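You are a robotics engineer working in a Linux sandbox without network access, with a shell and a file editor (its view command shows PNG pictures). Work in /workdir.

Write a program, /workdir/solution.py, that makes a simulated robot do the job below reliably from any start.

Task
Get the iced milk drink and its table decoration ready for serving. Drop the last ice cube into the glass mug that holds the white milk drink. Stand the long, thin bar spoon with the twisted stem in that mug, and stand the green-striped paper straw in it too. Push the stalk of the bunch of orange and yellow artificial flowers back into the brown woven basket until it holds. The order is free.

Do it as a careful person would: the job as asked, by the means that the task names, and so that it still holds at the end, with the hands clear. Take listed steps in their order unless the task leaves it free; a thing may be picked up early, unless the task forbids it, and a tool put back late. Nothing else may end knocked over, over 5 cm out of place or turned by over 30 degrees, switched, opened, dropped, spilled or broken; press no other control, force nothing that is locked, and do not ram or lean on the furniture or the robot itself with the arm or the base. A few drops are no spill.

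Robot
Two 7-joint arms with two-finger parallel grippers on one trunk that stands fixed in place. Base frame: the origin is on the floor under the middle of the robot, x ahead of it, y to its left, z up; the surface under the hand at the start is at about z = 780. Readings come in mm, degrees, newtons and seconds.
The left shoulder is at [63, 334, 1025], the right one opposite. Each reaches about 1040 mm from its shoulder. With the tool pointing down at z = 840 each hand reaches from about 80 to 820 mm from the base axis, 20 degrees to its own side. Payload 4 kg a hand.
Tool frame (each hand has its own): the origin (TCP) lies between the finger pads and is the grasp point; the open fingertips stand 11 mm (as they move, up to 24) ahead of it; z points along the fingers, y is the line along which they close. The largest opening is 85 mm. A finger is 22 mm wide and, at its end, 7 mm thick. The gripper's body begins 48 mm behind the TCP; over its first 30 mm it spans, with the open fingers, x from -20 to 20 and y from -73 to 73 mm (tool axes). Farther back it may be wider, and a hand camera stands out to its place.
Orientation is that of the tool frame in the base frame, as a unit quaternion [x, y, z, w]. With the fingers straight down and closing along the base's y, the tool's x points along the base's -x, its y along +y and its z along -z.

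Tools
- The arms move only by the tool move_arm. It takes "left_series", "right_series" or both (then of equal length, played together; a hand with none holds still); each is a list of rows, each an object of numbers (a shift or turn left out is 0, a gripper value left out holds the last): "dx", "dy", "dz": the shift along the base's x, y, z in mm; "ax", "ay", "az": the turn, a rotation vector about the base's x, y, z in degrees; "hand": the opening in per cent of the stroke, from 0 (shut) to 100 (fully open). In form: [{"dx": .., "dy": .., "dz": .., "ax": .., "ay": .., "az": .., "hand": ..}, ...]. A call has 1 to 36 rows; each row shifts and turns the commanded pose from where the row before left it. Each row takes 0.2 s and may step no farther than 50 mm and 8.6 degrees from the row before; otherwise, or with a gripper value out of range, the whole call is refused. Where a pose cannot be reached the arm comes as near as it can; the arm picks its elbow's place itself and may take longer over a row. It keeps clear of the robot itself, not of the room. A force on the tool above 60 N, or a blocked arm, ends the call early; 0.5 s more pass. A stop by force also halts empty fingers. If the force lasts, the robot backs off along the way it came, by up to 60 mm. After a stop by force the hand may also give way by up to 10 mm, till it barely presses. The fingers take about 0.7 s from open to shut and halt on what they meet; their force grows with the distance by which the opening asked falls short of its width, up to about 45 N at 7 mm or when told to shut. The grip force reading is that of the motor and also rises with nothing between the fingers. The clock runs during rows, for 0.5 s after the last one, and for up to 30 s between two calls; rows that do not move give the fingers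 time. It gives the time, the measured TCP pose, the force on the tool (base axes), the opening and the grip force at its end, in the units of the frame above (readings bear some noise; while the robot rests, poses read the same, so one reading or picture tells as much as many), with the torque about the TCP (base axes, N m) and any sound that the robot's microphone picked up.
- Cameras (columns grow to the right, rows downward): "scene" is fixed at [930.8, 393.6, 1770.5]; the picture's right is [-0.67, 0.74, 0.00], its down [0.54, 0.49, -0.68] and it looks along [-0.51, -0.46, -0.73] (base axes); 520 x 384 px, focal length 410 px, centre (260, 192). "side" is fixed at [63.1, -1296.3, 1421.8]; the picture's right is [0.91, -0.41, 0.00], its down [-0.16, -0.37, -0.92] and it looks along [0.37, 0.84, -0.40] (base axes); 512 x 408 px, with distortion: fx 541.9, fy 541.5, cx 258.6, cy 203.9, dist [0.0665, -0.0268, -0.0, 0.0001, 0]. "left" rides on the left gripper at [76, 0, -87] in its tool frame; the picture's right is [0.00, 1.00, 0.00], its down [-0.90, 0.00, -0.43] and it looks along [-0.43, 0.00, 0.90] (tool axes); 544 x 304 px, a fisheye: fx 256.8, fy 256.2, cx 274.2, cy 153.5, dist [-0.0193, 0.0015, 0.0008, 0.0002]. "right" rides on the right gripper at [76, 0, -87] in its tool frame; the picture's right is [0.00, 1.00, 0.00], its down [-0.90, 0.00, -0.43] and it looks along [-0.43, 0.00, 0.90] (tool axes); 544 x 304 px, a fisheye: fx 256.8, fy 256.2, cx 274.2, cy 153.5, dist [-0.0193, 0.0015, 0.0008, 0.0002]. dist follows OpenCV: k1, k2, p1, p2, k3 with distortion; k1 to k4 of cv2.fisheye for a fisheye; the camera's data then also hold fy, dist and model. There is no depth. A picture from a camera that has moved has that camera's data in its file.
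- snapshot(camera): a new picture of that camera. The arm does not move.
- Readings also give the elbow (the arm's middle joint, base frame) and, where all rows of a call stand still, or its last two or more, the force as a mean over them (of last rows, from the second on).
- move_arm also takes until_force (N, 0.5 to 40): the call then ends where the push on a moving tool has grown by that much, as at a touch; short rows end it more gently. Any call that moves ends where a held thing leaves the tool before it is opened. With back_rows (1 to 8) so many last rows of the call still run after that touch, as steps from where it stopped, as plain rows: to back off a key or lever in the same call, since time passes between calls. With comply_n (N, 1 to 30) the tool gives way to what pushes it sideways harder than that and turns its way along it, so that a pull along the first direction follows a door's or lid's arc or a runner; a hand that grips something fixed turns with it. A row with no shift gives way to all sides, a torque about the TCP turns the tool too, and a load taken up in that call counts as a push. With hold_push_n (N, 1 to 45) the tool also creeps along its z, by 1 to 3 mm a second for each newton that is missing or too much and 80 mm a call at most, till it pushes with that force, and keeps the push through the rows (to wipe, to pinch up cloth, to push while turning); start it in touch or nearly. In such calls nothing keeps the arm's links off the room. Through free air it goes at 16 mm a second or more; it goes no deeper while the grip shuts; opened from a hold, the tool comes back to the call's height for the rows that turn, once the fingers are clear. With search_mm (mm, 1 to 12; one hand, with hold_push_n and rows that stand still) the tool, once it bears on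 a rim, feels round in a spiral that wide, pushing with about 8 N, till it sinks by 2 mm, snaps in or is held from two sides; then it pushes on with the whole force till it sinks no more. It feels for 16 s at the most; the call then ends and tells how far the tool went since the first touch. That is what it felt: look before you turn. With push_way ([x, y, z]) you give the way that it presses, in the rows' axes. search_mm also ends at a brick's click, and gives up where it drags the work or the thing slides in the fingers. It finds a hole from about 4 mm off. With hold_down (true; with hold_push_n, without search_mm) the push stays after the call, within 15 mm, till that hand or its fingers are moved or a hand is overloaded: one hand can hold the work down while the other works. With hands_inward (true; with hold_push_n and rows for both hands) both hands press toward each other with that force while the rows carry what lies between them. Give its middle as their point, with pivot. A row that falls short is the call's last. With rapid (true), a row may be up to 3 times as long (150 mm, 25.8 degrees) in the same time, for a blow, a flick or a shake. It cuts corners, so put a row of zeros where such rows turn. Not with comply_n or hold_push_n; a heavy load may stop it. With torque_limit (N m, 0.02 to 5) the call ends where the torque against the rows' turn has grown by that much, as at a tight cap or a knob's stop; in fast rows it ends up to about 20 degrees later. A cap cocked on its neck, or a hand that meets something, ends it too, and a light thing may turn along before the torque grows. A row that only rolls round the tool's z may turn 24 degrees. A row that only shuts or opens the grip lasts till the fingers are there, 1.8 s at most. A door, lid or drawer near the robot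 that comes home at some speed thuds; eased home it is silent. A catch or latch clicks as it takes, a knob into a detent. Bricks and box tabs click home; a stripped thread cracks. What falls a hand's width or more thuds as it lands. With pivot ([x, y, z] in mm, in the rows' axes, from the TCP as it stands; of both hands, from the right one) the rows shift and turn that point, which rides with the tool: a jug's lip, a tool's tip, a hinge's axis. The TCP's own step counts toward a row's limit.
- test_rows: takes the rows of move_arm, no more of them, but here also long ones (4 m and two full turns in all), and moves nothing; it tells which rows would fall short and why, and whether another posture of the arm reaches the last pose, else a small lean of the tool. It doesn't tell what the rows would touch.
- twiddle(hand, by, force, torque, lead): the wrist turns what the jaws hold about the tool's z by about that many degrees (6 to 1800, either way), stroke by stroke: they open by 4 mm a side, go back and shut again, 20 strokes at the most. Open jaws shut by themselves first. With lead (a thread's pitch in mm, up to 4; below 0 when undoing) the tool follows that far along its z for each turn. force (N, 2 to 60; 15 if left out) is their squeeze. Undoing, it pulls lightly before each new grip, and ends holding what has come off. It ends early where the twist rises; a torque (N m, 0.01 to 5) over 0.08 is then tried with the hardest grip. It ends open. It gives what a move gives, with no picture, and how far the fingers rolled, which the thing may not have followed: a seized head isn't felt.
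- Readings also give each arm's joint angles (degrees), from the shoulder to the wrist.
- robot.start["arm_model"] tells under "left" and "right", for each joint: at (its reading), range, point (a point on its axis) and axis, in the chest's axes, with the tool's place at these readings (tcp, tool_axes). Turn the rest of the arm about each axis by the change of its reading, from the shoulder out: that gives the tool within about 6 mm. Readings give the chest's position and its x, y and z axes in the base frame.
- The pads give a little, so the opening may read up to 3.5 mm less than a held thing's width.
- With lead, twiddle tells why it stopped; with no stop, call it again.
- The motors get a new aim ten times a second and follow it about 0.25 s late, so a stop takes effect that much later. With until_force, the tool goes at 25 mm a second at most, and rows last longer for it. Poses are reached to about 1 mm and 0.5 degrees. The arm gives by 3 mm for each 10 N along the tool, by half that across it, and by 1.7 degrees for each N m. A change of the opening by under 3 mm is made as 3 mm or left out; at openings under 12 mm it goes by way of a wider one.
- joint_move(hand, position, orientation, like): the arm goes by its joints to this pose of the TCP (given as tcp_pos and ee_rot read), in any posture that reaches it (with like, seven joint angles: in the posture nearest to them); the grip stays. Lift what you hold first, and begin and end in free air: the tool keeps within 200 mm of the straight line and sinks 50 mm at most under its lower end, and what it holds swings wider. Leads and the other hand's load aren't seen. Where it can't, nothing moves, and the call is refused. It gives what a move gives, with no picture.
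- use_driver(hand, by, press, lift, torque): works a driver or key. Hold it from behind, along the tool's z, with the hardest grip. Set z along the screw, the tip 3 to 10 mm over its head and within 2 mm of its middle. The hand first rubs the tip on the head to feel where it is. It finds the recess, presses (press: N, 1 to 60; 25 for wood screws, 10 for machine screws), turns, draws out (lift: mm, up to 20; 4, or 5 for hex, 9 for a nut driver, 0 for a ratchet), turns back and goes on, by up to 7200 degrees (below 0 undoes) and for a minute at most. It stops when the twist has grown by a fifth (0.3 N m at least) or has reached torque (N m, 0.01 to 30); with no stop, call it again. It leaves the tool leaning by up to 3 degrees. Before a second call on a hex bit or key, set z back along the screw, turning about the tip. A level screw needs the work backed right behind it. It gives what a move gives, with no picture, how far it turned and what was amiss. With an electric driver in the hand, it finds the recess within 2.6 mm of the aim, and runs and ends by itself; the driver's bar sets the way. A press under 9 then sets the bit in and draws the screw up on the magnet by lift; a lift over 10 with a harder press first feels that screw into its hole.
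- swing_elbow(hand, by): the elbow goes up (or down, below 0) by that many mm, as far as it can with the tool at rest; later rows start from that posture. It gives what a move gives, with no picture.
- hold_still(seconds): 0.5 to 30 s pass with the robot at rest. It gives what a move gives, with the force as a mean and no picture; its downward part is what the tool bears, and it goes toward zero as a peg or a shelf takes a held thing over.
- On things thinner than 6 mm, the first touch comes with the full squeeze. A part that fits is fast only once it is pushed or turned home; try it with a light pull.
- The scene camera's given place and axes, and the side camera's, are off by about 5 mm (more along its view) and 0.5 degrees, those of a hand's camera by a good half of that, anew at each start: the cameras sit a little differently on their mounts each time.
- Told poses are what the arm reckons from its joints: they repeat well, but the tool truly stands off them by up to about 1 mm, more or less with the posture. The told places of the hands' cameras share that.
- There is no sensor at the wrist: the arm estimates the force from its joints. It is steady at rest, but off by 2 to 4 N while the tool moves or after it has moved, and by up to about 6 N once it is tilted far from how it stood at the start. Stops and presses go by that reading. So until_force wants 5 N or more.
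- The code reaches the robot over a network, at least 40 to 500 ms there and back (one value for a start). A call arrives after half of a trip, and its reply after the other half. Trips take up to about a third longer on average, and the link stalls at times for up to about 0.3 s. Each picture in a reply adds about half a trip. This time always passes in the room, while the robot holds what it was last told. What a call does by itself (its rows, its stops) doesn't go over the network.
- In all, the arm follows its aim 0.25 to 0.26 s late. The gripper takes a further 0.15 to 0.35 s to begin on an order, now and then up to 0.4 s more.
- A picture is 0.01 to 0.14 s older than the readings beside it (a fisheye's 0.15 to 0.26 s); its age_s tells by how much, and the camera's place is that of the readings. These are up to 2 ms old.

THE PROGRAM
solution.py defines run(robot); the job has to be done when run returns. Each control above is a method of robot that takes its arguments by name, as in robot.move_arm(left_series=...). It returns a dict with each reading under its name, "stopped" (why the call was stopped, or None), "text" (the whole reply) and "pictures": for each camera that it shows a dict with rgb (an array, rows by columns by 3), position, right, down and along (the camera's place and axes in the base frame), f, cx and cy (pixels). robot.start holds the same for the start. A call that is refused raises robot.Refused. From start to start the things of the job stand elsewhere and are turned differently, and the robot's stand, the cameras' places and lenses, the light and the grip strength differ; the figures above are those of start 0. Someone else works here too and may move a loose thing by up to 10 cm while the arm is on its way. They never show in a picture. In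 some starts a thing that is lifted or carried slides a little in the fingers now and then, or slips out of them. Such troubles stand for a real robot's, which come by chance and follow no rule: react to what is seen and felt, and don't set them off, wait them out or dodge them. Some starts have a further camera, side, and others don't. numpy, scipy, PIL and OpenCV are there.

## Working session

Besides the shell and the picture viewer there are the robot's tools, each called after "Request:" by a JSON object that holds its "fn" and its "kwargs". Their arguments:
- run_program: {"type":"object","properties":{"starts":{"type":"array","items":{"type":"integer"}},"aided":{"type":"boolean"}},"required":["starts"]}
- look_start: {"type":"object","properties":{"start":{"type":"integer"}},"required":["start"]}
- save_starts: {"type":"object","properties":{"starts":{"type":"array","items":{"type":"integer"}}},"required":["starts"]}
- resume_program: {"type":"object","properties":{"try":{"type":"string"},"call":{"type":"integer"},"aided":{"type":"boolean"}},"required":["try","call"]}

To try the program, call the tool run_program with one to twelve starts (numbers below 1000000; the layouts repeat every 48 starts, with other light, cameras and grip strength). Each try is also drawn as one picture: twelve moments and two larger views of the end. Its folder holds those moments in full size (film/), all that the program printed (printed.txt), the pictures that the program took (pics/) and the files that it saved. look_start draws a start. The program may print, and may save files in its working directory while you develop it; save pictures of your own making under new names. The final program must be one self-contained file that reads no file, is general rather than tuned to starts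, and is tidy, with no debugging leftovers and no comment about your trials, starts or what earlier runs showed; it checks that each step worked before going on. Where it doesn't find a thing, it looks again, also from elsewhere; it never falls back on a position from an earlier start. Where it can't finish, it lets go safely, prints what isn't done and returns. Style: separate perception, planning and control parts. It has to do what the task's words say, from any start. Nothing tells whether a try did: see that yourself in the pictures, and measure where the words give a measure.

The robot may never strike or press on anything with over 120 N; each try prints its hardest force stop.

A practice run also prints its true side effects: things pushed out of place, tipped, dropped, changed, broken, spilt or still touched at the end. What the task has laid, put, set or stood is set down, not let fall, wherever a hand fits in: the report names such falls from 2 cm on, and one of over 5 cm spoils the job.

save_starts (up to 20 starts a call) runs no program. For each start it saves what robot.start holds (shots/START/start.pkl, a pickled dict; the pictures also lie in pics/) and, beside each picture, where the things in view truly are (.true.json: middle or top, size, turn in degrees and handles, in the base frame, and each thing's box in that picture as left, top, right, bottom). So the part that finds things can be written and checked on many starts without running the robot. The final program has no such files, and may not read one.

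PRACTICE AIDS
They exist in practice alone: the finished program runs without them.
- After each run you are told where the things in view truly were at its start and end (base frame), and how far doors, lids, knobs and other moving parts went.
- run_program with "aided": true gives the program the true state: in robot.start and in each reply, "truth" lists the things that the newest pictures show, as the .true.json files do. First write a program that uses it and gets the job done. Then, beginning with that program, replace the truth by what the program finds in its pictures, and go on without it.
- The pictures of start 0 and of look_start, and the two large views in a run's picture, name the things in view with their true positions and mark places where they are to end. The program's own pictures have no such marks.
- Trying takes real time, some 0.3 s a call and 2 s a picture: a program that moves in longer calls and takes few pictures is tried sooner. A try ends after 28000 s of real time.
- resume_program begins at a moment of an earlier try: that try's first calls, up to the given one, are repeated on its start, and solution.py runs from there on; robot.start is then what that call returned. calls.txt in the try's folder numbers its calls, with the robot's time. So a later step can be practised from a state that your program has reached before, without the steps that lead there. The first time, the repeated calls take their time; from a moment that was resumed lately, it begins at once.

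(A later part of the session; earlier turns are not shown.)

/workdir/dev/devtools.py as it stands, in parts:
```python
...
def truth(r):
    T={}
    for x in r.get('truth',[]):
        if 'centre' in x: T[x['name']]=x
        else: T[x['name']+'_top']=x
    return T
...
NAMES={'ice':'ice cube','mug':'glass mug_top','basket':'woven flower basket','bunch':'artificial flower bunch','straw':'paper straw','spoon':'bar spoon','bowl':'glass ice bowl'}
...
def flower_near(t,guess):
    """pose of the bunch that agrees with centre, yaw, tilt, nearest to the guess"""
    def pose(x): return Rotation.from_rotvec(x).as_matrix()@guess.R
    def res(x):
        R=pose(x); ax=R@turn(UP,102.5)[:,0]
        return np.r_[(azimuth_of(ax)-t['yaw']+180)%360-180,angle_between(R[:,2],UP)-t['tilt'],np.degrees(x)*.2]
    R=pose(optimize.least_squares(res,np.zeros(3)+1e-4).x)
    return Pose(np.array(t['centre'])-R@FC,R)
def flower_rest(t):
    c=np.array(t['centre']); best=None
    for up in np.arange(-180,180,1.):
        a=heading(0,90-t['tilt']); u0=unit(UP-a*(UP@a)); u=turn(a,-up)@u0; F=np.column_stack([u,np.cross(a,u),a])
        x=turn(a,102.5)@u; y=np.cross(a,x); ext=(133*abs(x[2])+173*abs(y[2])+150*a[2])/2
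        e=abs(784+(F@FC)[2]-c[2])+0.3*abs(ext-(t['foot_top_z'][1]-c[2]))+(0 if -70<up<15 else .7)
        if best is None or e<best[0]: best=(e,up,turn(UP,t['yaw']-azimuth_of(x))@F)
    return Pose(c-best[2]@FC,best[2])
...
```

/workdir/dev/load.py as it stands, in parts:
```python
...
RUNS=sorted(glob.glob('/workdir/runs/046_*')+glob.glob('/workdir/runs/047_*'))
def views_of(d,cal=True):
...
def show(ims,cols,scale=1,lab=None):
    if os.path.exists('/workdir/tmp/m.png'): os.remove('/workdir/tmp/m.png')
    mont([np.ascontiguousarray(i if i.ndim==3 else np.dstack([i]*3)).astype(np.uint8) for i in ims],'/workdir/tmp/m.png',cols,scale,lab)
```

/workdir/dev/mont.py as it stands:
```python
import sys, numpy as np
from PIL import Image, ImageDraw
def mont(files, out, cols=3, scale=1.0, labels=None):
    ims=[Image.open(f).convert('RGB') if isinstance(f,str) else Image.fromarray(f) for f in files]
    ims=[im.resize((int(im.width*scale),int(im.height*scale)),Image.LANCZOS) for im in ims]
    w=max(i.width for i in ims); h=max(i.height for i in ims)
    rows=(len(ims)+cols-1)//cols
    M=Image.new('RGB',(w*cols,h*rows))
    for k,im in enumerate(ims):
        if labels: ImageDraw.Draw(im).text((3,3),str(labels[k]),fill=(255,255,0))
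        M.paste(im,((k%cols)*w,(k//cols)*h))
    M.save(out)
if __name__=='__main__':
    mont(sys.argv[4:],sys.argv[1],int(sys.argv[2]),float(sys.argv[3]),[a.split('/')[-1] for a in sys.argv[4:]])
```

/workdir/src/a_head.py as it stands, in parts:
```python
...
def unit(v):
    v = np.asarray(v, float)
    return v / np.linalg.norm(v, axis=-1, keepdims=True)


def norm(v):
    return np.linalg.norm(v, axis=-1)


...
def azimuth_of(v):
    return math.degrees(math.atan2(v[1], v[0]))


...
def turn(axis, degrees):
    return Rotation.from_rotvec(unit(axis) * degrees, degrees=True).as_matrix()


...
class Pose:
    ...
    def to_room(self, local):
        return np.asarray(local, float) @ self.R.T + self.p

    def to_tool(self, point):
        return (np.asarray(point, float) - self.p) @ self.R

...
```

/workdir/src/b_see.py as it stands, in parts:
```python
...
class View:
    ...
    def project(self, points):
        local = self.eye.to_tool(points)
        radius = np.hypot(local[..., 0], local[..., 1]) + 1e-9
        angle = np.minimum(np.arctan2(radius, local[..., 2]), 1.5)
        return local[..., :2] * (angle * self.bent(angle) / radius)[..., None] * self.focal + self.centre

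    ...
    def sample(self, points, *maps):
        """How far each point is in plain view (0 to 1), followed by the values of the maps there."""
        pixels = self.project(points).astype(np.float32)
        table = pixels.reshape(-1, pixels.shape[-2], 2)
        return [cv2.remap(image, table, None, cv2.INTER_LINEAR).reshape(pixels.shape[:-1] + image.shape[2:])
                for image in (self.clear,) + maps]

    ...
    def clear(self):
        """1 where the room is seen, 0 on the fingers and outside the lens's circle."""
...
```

View /workdir/tmp/m.png

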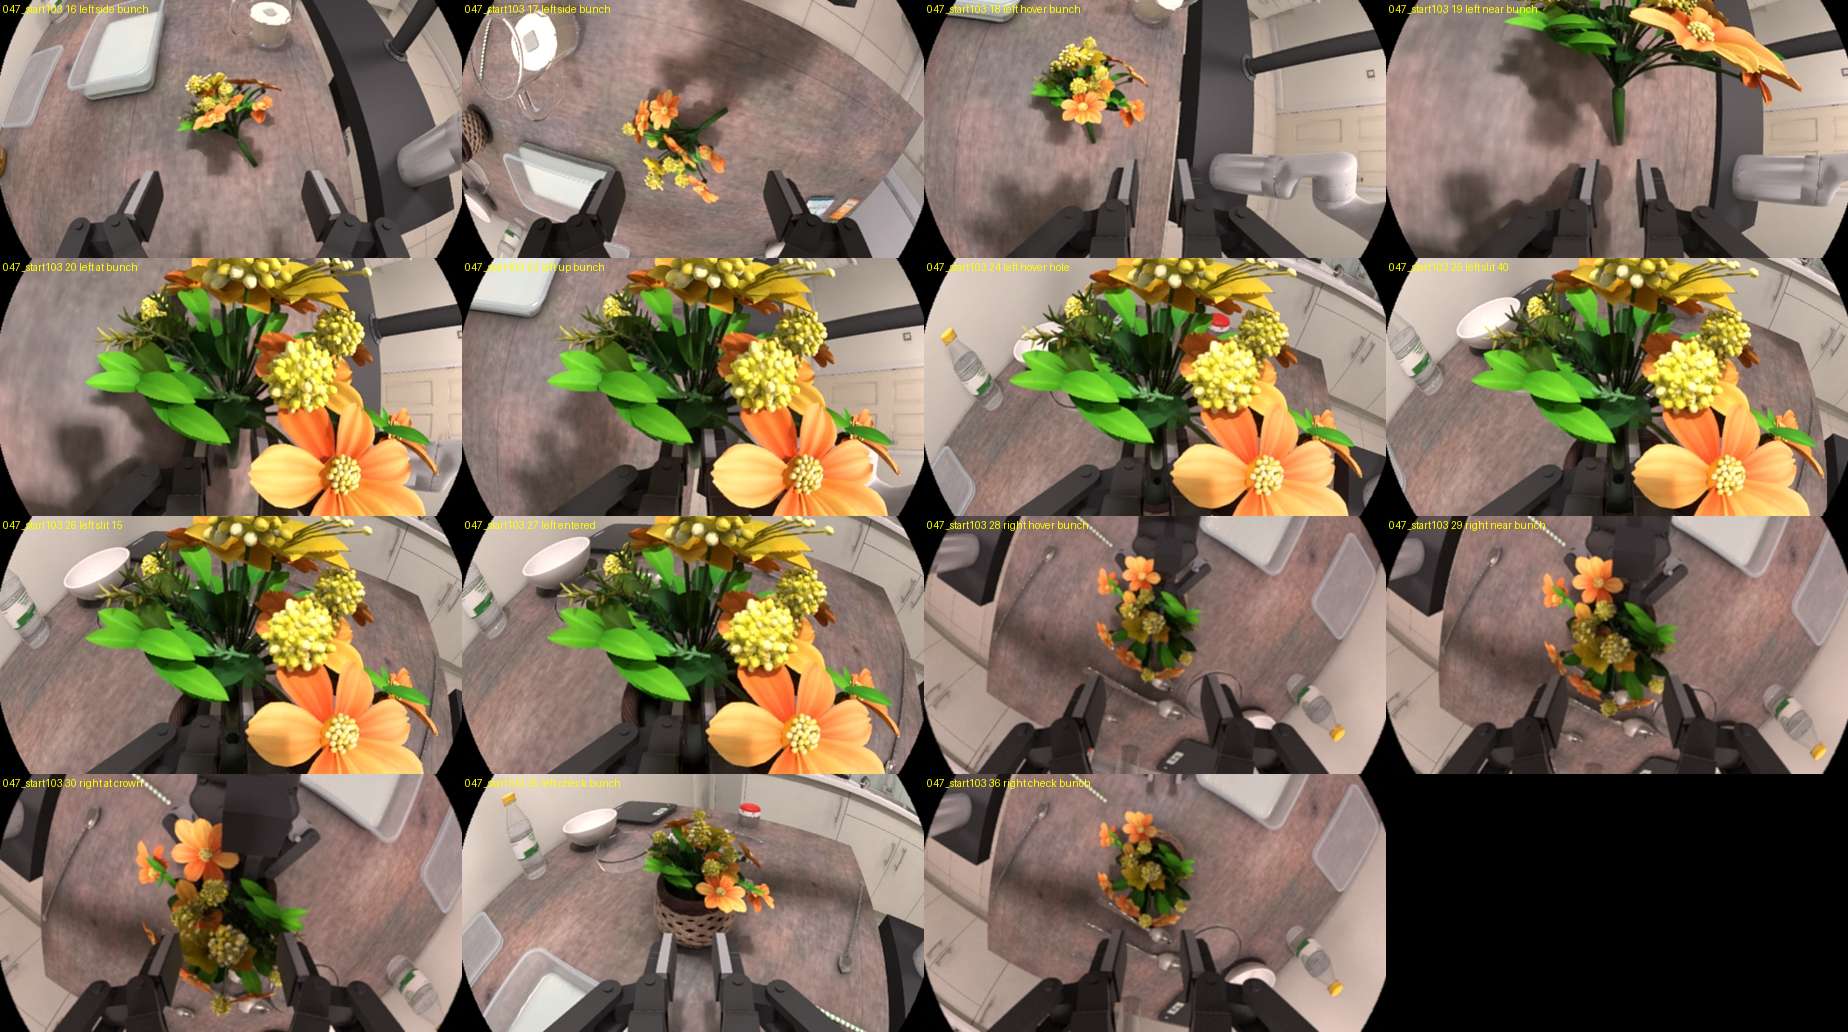

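```bash
cd /workdir && cat > dev/bdata.py <<'E'
exec(open('/workdir/dev/load.py').read())
data=[]
for d in RUNS:
    V=views_of(d); last=None; heldpose=None; stand=None
    for v in V:
        t=v.truth.get(NAMES['bunch'])
        if t is None: continue
        c=np.array(t['centre'])
        kind=None
        if c[2]<860 and 40<t['tilt']<70 and v.tag not in('shut bunch',): P=flower_rest(t); kind='lie'
        elif t['tilt']<25 and c[2]>870:
            P=flower_near(t,Pose(c,turn(UP,t['yaw']-102.5))); kind='stand'
        if kind is None: continue
        dist=norm(c-v.eye.p); seen=v.sample(P.to_room(BLOOMS[:,:3])[None],v.light)[0].mean()
        if dist<150: kind='held' if kind=='stand' else 'at'
        if dist<480 and seen>.3:
            data.append(dict(run=d[-3:],k=v.k,tag=v.tag,hand=v.hand,kind=kind,dist=dist,seen=seen,pose=(P.p,P.R),t=t))
pickle.dump(data,open('tmp/bdata.pkl','wb'))
import collections
print(collections.Counter((x['kind'],x['hand'][0],x['tag']) for x in data))
for x in data:
    if x['tag']=='near bunch' and x['hand']=='left':
        p,R=x['pose']; print(x['run'],x['k'],x['t']['tilt'],round(x['t']['centre'][2],1),x['t']['size'] if 'size' in x['t'] else '',round(azimuth_of(R[2])),p.round(0))
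print(data[0]['t'])
E
python dev/bdata.py
```

```text
Counter({('lie', 'l', 'survey'): 43, ('lie', 'l', 'side bunch'): 30, ('stand', 'r', 'hover straw'): 16, ('lie', 'l', 'hover bunch'): 15, ('at', 'l', 'at bunch'): 15, ('held', 'l', 'hover hole'): 14, ('held', 'l', 'slit 40'): 14, ('held', 'l', 'slit 15'): 14, ('held', 'l', 'entered'): 14, ('stand', 'r', 'hover bunch'): 14, ('stand', 'r', 'near bunch'): 14, ('stand', 'r', 'at crown'): 13, ('lie', 'r', 'hover mug'): 12, ('lie', 'r', 'check ice'): 12, ('stand', 'l', 'backed'): 11, ('stand', 'l', 'pressed'): 11, ('stand', 'l', 'check bunch'): 11, ('stand', 'r', 'check bunch'): 11, ('stand', 'r', 'shut crown'): 9, ('held', 'l', 'opened'): 9, ('lie', 'r', 'release ice'): 8, ('stand', 'r', 'up straw'): 4, ('stand', 'r', 'hover spoon'): 3, ('stand', 'r', 'up spoon'): 3, ('held', 'l', 'recover'): 3, ('stand', 'r', 'check spoon'): 1, ('lie', 'l', 'recover'): 1})
{'name': 'artificial flower bunch', 'centre': [423.0, 249.0, 825.0], 'size': [133.0, 173.0, 150.0], 'yaw': -123.0, 'tilt': 55, 'foot_top_z': [704.0, 945.0]}
```

```bash
cd /workdir && sed -i 's/if dist<480 and seen>.3:/if dist<480 and (seen>.3 or v.tag=="near bunch"):/' dev/bdata.py && python dev/bdata.py | tail -17 | head -16 && cat > dev/btrain.py <<'E'
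exec(open('/workdir/dev/load.py').read())
rng=np.random.default_rng(0)
D=[x for x in pickle.load(open('tmp/bdata.pkl','rb')) if x['tag'] in('survey','side bunch','hover bunch','near bunch','check bunch','hover hole','hover mug','hover straw','at bunch') and (x['tag']!='survey' or x['seen']>.95 and x['dist']<430) and (x['tag'] not in('hover mug','hover straw') or x['seen']>.95 and x['dist']<380)]
print(len(D))
S=[]
for d in RUNS:
    V=views_of(d)
    for x in D:
        if x['run']!=d[-3:]: continue
        v=V[x['k']]; P=Pose(*x['pose']); c=P.to_room([11,11,75])
        px=np.argwhere(v.clear>.5)[:,::-1]; rays=v.rays(px); cc=c-v.eye.p
        ok=(norm(np.cross(rays,cc))<115)&(rays@cc>0) if x['dist']>150 else np.ones(len(px),bool)
        px,rays=px[ok],rays[ok]; keep=rng.permutation(len(px))[:20000]; px,rays=px[keep],rays[keep]
        obs=np.stack([m[px[:,1],px[:,0]] for m in (v.orange,v.yellow,v.leaf)],1)
        S.append(dict(x,eye=v.eye.p,rays=rays.astype(np.float32),obs=obs,P=P,P0=P,w=0.35 if x['dist']<150 else 1))
pickle.dump([{k:(s[k] if k not in('P','P0') else (s[k].p,s[k].R)) for k in s} for s in S],open('tmp/bsamples.pkl','wb'))
E
python dev/btrain.py; ls -la tmp/bsamples.pkl
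```

```text
Counter({('lie', 'l', 'survey'): 43, ('lie', 'l', 'side bunch'): 30, ('stand', 'r', 'hover straw'): 16, ('lie', 'l', 'hover bunch'): 15, ('at', 'l', 'near bunch'): 15, ('at', 'l', 'at bunch'): 15, ('held', 'l', 'hover hole'): 14, ('held', 'l', 'slit 40'): 14, ('held', 'l', 'slit 15'): 14, ('held', 'l', 'entered'): 14, ('stand', 'r', 'hover bunch'): 14, ('stand', 'r', 'near bunch'): 14, ('stand', 'r', 'at crown'): 13, ('lie', 'r', 'hover mug'): 12, ('lie', 'r', 'check ice'): 12, ('stand', 'l', 'backed'): 11, ('stand', 'l', 'pressed'): 11, ('stand', 'l', 'check bunch'): 11, ('stand', 'r', 'check bunch'): 11, ('stand', 'r', 'shut crown'): 9, ('held', 'l', 'opened'): 9, ('lie', 'r', 'release ice'): 8, ('stand', 'r', 'up straw'): 4, ('stand', 'r', 'hover spoon'): 3, ('stand', 'r', 'up spoon'): 3, ('held', 'l', 'recover'): 3, ('stand', 'r', 'check spoon'): 1, ('lie', 'l', 'recover'): 1})
t13 31 55 825.0 [133.0, 173.0, 150.0] -55 [435. 313. 784.]
rt2 19 55 836.0 [133.0, 173.0, 150.0] 4 [503. 304. 783.]
100 19 55 836.0 [133.0, 173.0, 150.0] 4 [453. 354. 783.]
101 21 55 836.0 [133.0, 173.0, 150.0] 4 [403. 254. 783.]
102 19 55 836.0 [133.0, 173.0, 150.0] 4 [453. 354. 783.]
102 31 55 825.0 [133.0, 173.0, 150.0] -55 [452. 363. 784.]
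103 19 55 836.0 [133.0, 173.0, 150.0] 4 [403. 304. 783.]
104 19 55 836.0 [133.0, 173.0, 150.0] 4 [403. 304. 783.]
105 19 55 836.0 [133.0, 173.0, 150.0] 4 [503. 354. 783.]
106 19 55 836.0 [133.0, 173.0, 150.0] 4 [503. 304. 783.]
107 21 55 836.0 [133.0, 173.0, 150.0] 4 [453. 354. 783.]
108 21 55 836.0 [133.0, 173.0, 150.0] 4 [403. 304. 783.]
109 19 55 825.0 [133.0, 173.0, 150.0] -55 [435. 313. 784.]
110 19 55 836.0 [133.0, 173.0, 150.0] 4 [453. 304. 783.]
111 19 55 836.0 [133.0, 173.0, 150.0] 4 [453. 354. 783.]
166
-rw-r--r-- 1 agent agent 78292272 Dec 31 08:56 tmp/bsamples.pkl
```

```bash
cd /workdir && cat > dev/bfit.py <<'E'
exec(open('/workdir/dev/load.py').read())
rng=np.random.default_rng(1)
S=pickle.load(open('tmp/bsamples.pkl','rb'))
for s in S: s['P']=Pose(*s['P']); s['x']=np.zeros(6)
MID=np.array([11,11,90.])
def local(s):
    P=s['P']; Rr=Rotation.from_rotvec(s['x'][3:]/100).as_matrix()  # x in the bunch frame, about MID; rotation in 1/100 rad
    Q=P*Pose(MID+s['x'][:3]-Rr@MID,Rr); return Q
NO,NY,NL=30,14,22
seeds_o=np.array([(66,-20,103),(84,24,84),(22,69,87),(-18,56,105),(-60,24,110)]*5+[(20,22,105),(-5,-3,122)]*2+[(30,10,100)],float)
seeds_y=np.array([(17.3,-9.3,139.5),(-42,38,126),(-52,-9,109),(-20,-36,111),(43,-13,117)]+[(12,10,124)]*9,float)
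o=seeds_o+rng.normal(0,7,(NO,3))*[1,1,.5]; y=seeds_y+np.r_[np.zeros((5,3)),rng.normal(0,9,(9,3))]
l=rng.normal(0,22,(NL,3))*[1,1,.6]+[0,-8,88]
stalk=np.array([(0,0,z) for z in np.arange(4,56,6.5)],float)
C=np.vstack([o,y,l,stalk]); K=np.array([0]*NO+[1]*NY+[2]*NL+[2]*len(stalk)); r=np.r_[np.full(NO+NY+NL,9.),np.full(len(stalk),4.3)]
free=np.r_[np.ones(NO+NY+NL),np.zeros(len(stalk))]
col=np.eye(3)*.85
class Adam:
    def __init__(s): s.m=0;s.v=0;s.t=0
    def __call__(s,g,lr):
        s.t+=1; s.m=.8*s.m+.2*g; s.v=.98*s.v+.02*g*g
        return -lr*(s.m/(1-.8**s.t))/(np.sqrt(s.v/(1-.98**s.t))+1e-9)
aC,ar,ac=Adam(),Adam(),Adam()
for s in S: s['ad']=Adam()
def fwd(s,idx,soft,grad=True):
    Q=local(s); o=Q.to_tool(s['eye']); rays=(s['rays'][idx]@Q.R).astype(np.float32); c=(C-o).astype(np.float32); n=norm(c); od=np.argsort(n); c=c[od]
    t=rays@c.T; d=np.sqrt(np.maximum((c*c).sum(1)-t*t,1e-2)); sf=soft+(0.4 if s['dist']>300 else 0)
    a=(1/(1+np.exp(np.clip((d-r[od].astype(np.float32))/sf,-8,20))))*(t>0)
    T=np.cumprod(np.c_[np.ones(len(a),np.float32),1-a[:,:-1]],1); w=a*T; k=col[K[od]].astype(np.float32)
    e=w@k-s['obs'][idx]
    if not grad: return e,rays,o,w,od
    G=e@k.T; wG=w*G; Sx=wG.sum(1,keepdims=True)-np.cumsum(wG,1)
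    gr=a*((1-a)*T*G-Sx)/sf; h=-gr/d
    gc=h.sum(0)[:,None]*c-(h*t).T@rays
    inv=np.argsort(od); gk=np.eye(3)[K[od]].T@(w.T@e)
    return (e*e).sum(),(s['obs'][idx]**2).sum(),gr.sum(0)[inv],gc[inv],gk
ITER=int(sys.argv[1]); t0=time.time(); hist=[]
for it in range(ITER):
    f=it/ITER; soft=2.2-1.4*min(1,f*1.6); lr=.7*(1-f)**1.5+.04
    gC=0;gR=0;gK=0;L=0;N=0
    for i in rng.permutation(len(S))[:42]:
        s=S[i]; idx=rng.integers(0,len(s['rays']),1200)
        l,n,gr,gc,gk=fwd(s,idx,soft); w=s['w']; gC=gC+w*gc; gR=gR+w*gr; gK=gK+w*gk; L+=w*l; N+=w*n
        if f>.15:
            g=np.r_[gc.sum(0),np.cross(C-MID,gc).sum(0)/100]; x=s['x']
            sig=np.array([3,3,3,2.5,2.5,2.5]) if s['kind']!='lie' else np.array([3,3,3,2.5,2.5,5])
            s['x']=x+s['ad'](g+.6*x/sig**2,lr*.6)
    C+=aC(gC,lr)*free[:,None]; r=np.clip(r+ar(gR,lr*.3)*free,3,24); col=np.clip(col+ac(gK,.004),0,1)
    C[NO]=(17.3,-9.3,139.5) if f<.6 else C[NO]
    hist.append(L/N)
    if it%60==59 and f<.75:
        # move the least useful balls to where colour is missing
        pts=rng.uniform([-85,-70,45],[105,100,150],(6000,3)); acc=np.zeros((6000,3)); cnt=np.zeros(6000)+3; use=np.zeros(len(C))
        from scipy.spatial import cKDTree
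        for s in S:
            if s['dist']<150: continue
            idx=np.arange(min(4000,len(s['rays']))); e,rays,o,w,od=fwd(s,idx,soft,False)
            dd,j=cKDTree(rays).query(unit(pts-o)); ok=dd<.02; acc[ok]-=e[j[ok]]; cnt+=ok
            use[od]+=(w*((s['obs'][idx]@col[K[od]].T)-.4*(col[K[od]]**2).sum(1))).sum(0)
        acc/=cnt[:,None]; use[free==0]=1e9; use[NO:NO+5]=1e9
        for b in np.argsort(use)[:2]:
            j,kk=np.unravel_index(acc.argmax(),acc.shape); C[b]=pts[j]; K[b]=kk; r[b]=6; acc[norm(pts-pts[j])<18]=0
    if it%100==0: print(it,round(np.mean(hist[-30:]),3),round(time.time()-t0),np.bincount(K),flush=True)
print(np.mean(hist[-30:]),col)
pickle.dump(dict(C=C,r=r,K=K,col=col,poses={(s['run'],s['k']):(local(s).p,local(s).R) for s in S}),open('tmp/bmodel.pkl','wb'))
import collections
g=collections.defaultdict(list)
for s in S: g[(s['kind'],s['tag'],s['hand'][0],round(azimuth_of(s['P'].R[2])/20) if s['kind'] in('lie','at') else 0)].append(s['x'])
for k in sorted(g): print(k,len(g[k]),np.mean(g[k],0).round(1),np.std(g[k],0).round(1))
print(C[NO:NO+5],r[NO:NO+5])
E
OMP_NUM_THREADS=1 python dev/bfit.py 1000
```

```text
0 0.647 0 [30 14 30]
100 0.304 8 [30 14 30]
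200 0.279 16 [29 15 30]
300 0.27 24 [29 14 31]
400 0.263 31 [28 16 30]
500 0.265 39 [28 16 30]
600 0.26 48 [28 16 30]
700 0.252 55 [29 15 30]
800 0.252 62 [28 16 30]
900 0.252 68 [28 16 30]
0.25059465 [[0.757 0.082 0.015]
 [0.019 0.854 0.136]
 [0.    0.02  0.929]]
('at', 'at bunch', 'l', -3) 3 [ 0.   1.7 -2.3 -0.9  0.2  1.2] [0.1 0.6 0.9 0.2 0.2 0.2]
('at', 'at bunch', 'l', 0) 12 [-0.1  1.5 -0.4  0.7  0.7  0.2] [1.  0.4 0.7 0.3 0.4 0.4]
('at', 'near bunch', 'l', -3) 3 [-0.9  1.9 -0.3 -0.2 -0.8 -1. ] [0.5 0.6 0.8 0.2 0.2 0.5]
('at', 'near bunch', 'l', 0) 12 [-0.2  2.5  0.9 -0.9  0.2  1.5] [1.1 0.8 1.2 0.4 0.6 0.9]
('held', 'hover hole', 'l', 0) 14 [ 0.   3.4 -0.2 -4.5  2.2  0.3] [1.4 1.3 0.8 4.  3.8 1. ]
('lie', 'hover bunch', 'l', -3) 3 [-1.   1.5 -2.  -0.6 -0.9 -0.3] [0.5 0.3 0.7 0.5 0.2 0.3]
('lie', 'hover bunch', 'l', 0) 12 [-0.   0.5 -0.3  0.8 -0.5  0.9] [0.8 0.5 0.8 0.3 0.3 0.3]
('lie', 'hover mug', 'r', -3) 1 [ 1.4 -0.7  0.4  1.4 -0.  -0.3] [0. 0. 0. 0. 0. 0.]
('lie', 'hover mug', 'r', 0) 2 [ 1.4 -0.3 -0.   1.3  0.2 -0.2] [0.7 0.2 0.2 0.4 0.1 0.5]
('lie', 'side bunch', 'l', -3) 6 [-1.4  1.7 -1.   0.7 -0.3  0.1] [1.  0.8 0.7 0.5 0.5 0.5]
('lie', 'side bunch', 'l', 0) 24 [-1.4  0.3 -0.3  1.1 -0.5 -0. ] [1.  1.2 0.6 0.5 0.5 0.8]
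('lie', 'survey', 'l', -3) 6 [-0.9  0.8 -1.5  0.  -0.5  0.1] [0.9 1.1 0.6 0.7 0.5 0.6]
('lie', 'survey', 'l', 0) 17 [-0.2  0.2  0.1  1.   0.   0.1] [0.9 0.6 0.7 0.2 0.4 0.4]
('stand', 'check bunch', 'l', 0) 11 [ 0.4  0.1 -0.  -0.4  0.3  0. ] [1.1 1.  1.  0.5 0.7 0.4]
('stand', 'check bunch', 'r', 0) 11 [ 0.4  0.   1.4  0.2  0.9 -0.3] [1.8 0.9 0.8 0.2 0.5 0.5]
('stand', 'hover bunch', 'r', 0) 14 [ 0.4  0.6  1.8 -0.1  0.2 -0.4] [1.3 1.3 0.7 1.1 1.3 0.7]
('stand', 'hover straw', 'r', 0) 1 [ 1.4 -0.1  1.1  2.   0.2 -0.5] [0. 0. 0. 0. 0. 0.]
('stand', 'near bunch', 'r', 0) 14 [ 0.3  0.8  1.6 -0.1  0.3 -0.4] [1.4 1.3 0.7 1.  1.5 0.5]
[[ 10.564 -12.003 135.577]
 [-40.069  37.316 127.612]
 [-57.627 -10.503 105.295]
 [-20.709 -42.852 111.672]
 [ 42.006 -13.679 115.194]] [6.14  8.77  8.99  3.    8.237]
```

```bash
cd /workdir && cat > dev/bshow.py <<'E'
exec(open('/workdir/dev/load.py').read())
M=pickle.load(open('tmp/bmodel.pkl','rb')); C,r,K=M['C'],M['r'],M['K']
PAL=np.array([[255,90,0],[255,255,0],[0,170,60.]])
def render(v,P):
    px=np.indices((304,544))[::-1].transpose(1,2,0); rays=v.rays(px); c=P.to_room(C)-v.eye.p; im=np.zeros((304,544,3))
    for i in np.argsort(-norm(c)):
        t=rays@c[i]; im[(c[i]@c[i]-t*t<r[i]**2)&(t>0)]=PAL[K[i]]
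    return im
ims=[]
for d,tags in ((RUNS[5],('side bunch','near bunch','hover hole','check bunch')),):
    for v in [v for v in views_of(d) if v.tag in tags]:
        P=Pose(*M['poses'][(d[-3:],v.k)])
        m=np.dstack([v.orange,v.yellow,v.leaf])@PAL+(1-v.clear[...,None])*[0,0,90]
        a=v.rgb.copy(); cv2.circle(a,tuple(v.project(P.to_room(CROWN)).round().astype(int)),2,(255,0,255),-1)
        ims+=[x[:,100:444] for x in (a,np.clip(m,0,255),render(v,P))]
show(ims,6,.9)
E
python dev/bshow.py
```

```text
(no output)
```

View /workdir/tmp/m.png

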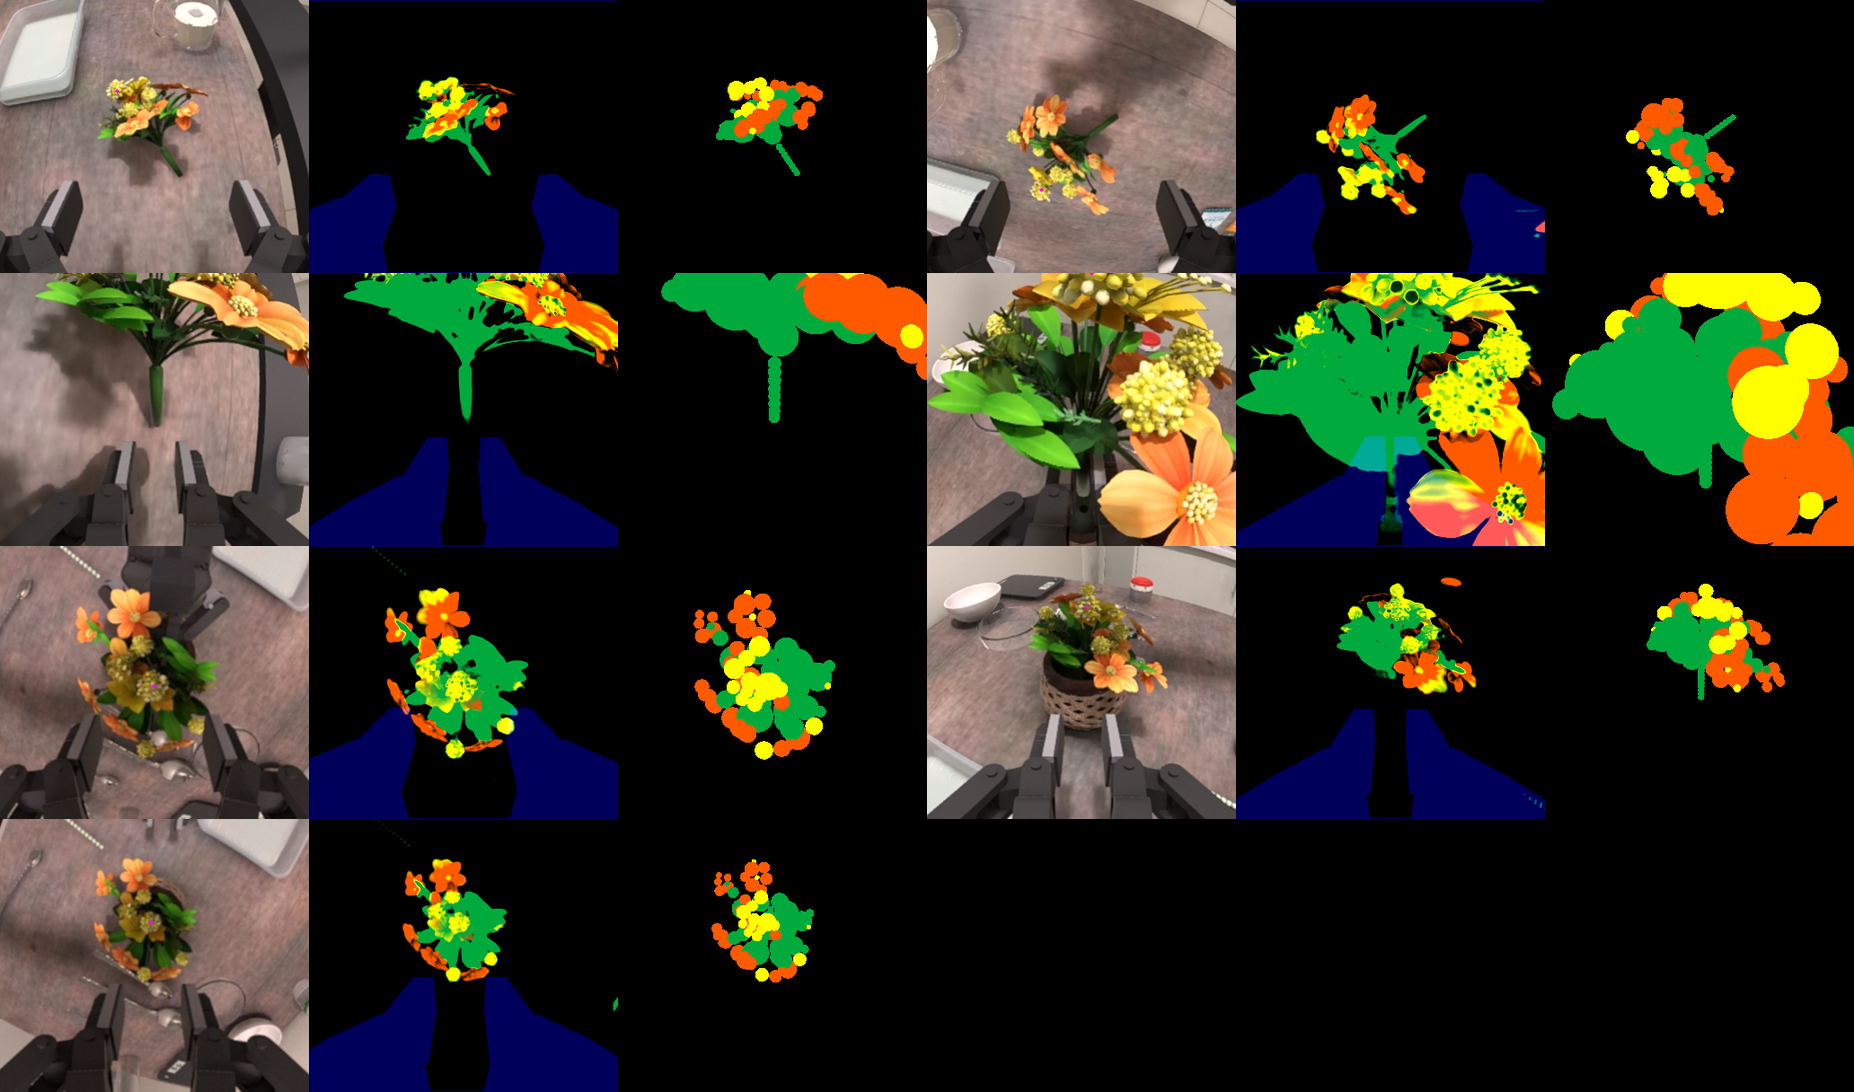

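```bash
cd /workdir && cp tmp/bmodel.pkl tmp/bmodel66.pkl && python - <<'E'
s=open('dev/bfit.py').read()
s=s.replace("NO,NY,NL=30,14,22","NO,NY,NL=22,12,16")
s=s.replace("[(66,-20,103),(84,24,84),(22,69,87),(-18,56,105),(-60,24,110)]*5+[(20,22,105),(-5,-3,122)]*2+[(30,10,100)]","[(66,-20,103),(84,24,84),(22,69,87),(-18,56,105),(-60,24,110)]*4+[(20,22,105),(-5,-3,122)]")
s=s.replace("[(12,10,124)]*9","[(12,10,124)]*7").replace("rng.normal(0,9,(9,3))","rng.normal(0,9,(7,3))")
s=s.replace("    C[NO]=(17.3,-9.3,139.5) if f<.6 else C[NO]\n","    C[NO]=(17.3,-9.3,139.5) if f<.6 else C[NO]; r[NO]=max(r[NO],9)\n")
s=s.replace("if s['kind']!='lie' else np.array([3,3,3,2.5,2.5,5])","if s['kind']!='held' else np.array([8,8,8,15,15,15])")
open('dev/bfit.py','w').write(s)
E
OMP_NUM_THREADS=1 python dev/bfit.py 2000 | tail -32; python - <<'E'
import pickle,numpy as np
M=pickle.load(open('/workdir/tmp/bmodel.pkl','rb'))
for k in range(3):
    B=np.c_[M['C'],M['r']][:-8][M['K'][:-8]==k].round().astype(int); print([tuple(map(int,b)) for b in B[np.argsort(np.arctan2(B[:,1],B[:,0]))]])
E
```

```text
1400 0.283 95 [22 12 24]
1500 0.279 102 [22 11 25]
1600 0.277 107 [22 11 25]
1700 0.276 112 [22 11 25]
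1800 0.278 117 [22 11 25]
1900 0.273 122 [22 11 25]
0.2754982 [[0.725 0.096 0.015]
 [0.032 0.814 0.159]
 [0.007 0.024 0.91 ]]
('at', 'at bunch', 'l', -3) 3 [-0.3  1.3 -2.4 -1.2  0.8  1.5] [0.1 0.5 0.8 0.2 0.3 0.2]
('at', 'at bunch', 'l', 0) 12 [-0.   1.5 -0.5  0.3  0.8  0. ] [1.1 0.3 0.8 0.4 0.6 0.5]
('at', 'near bunch', 'l', -3) 3 [-1.   1.8  0.2 -0.6 -1.  -0.8] [0.6 0.9 0.9 0.6 0.4 0.3]
('at', 'near bunch', 'l', 0) 12 [-0.3  2.2  1.7 -0.9 -0.5  0.1] [1.  0.7 1.2 0.4 0.7 1. ]
('held', 'hover hole', 'l', 0) 14 [-0.3  3.2 -1.1 -7.9  2.3  1.4] [1.5 1.4 0.8 5.7 3.7 2.3]
('lie', 'hover bunch', 'l', -3) 3 [-0.9  1.5 -1.8 -0.6 -0.8  0.1] [0.4 0.4 0.6 0.2 0.1 0.2]
('lie', 'hover bunch', 'l', 0) 12 [ 0.1  0.9 -0.3  0.6  0.1  0.4] [0.8 0.5 0.8 0.3 0.3 0.2]
('lie', 'hover mug', 'r', -3) 1 [ 1.5 -0.9  0.8  0.9 -0.4 -0.3] [0. 0. 0. 0. 0. 0.]
('lie', 'hover mug', 'r', 0) 2 [ 1.7 -0.5 -0.3  1.3  0.1  0.2] [0.8 0.1 0.3 0.7 0.  0.2]
('lie', 'side bunch', 'l', -3) 6 [-1.6  2.  -0.8  0.6 -0.1  0.1] [1.  1.  0.9 0.4 0.5 0.3]
('lie', 'side bunch', 'l', 0) 24 [-1.4  0.4 -0.3  0.8 -0.2  0.1] [1.1 1.3 0.7 0.5 0.4 0.6]
('lie', 'survey', 'l', -3) 6 [-0.9  0.6 -1.3 -0.1 -0.6 -0. ] [0.9 1.1 0.6 0.7 0.2 0.3]
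('lie', 'survey', 'l', 0) 17 [-0.1  0.3  0.   0.8  0.2  0.1] [1.2 0.6 0.7 0.4 0.3 0.4]
('stand', 'check bunch', 'l', 0) 11 [ 0.5  0.1 -0.  -0.4  0.3 -0. ] [1.2 1.1 0.9 0.4 0.7 0.3]
('stand', 'check bunch', 'r', 0) 11 [ 0.6 -0.1  1.7 -0.   0.4 -0.4] [1.8 0.8 0.8 0.3 0.8 0.6]
('stand', 'hover bunch', 'r', 0) 14 [ 0.7  0.5  1.9 -0.2  0.1 -0.4] [1.3 1.3 0.6 0.9 1.4 0.6]
('stand', 'hover straw', 'r', 0) 1 [ 1.8 -0.4  0.9  2.2 -1.1  0.3] [0. 0. 0. 0. 0. 0.]
('stand', 'near bunch', 'r', 0) 14 [ 0.5  0.8  1.7 -0.4  0.2 -0.4] [1.4 1.3 0.7 0.7 1.5 0.5]
[[ 17.404  -8.132 139.298]
 [-40.128  37.161 127.544]
 [-57.964 -10.9   105.44 ]
 [-20.848 -42.8   111.22 ]
 [ 41.732 -13.574 114.141]] [10.965  8.822  8.797  3.     7.856]
[(55, -26, 106, 9), (70, -33, 107, 8), (73, -17, 105, 10), (57, -12, 105, 10), (48, 7, 99, 7), (83, 14, 80, 5), (91, 20, 90, 4), (72, 20, 84, 8), (85, 26, 87, 5), (74, 30, 87, 7), (39, 19, 101, 7), (15, 18, 94, 13), (34, 64, 89, 7), (25, 58, 100, 8), (23, 72, 80, 8), (11, 68, 89, 9), (-11, 56, 94, 14), (-10, 46, 115, 7), (-25, 55, 95, 13), (-26, 47, 111, 9), (-57, 29, 116, 8), (-64, 12, 103, 13)]
[(-58, -11, 105, 9), (-21, -43, 111, 3), (17, -8, 139, 11), (42, -14, 116, 7), (42, -14, 114, 8), (38, 3, 109, 7), (27, 3, 134, 7), (38, 13, 118, 9), (30, 17, 133, 6), (15, 11, 133, 10), (-40, 37, 128, 9)]
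[(-25, -8, 91, 15), (-47, -16, 93, 11), (-11, -35, 102, 13), (-10, -48, 104, 9), (5, -26, 97, 16), (22, -28, 95, 11), (6, 1, 77, 19), (77, 15, 97, 4), (63, 16, 92, 7), (37, 20, 86, 14), (12, 49, 97, 9), (9, 37, 94, 10), (-14, 37, 100, 12), (-27, 40, 87, 18), (-21, 19, 84, 17), (-46, 9, 107, 10), (-50, 9, 93, 19)]
```

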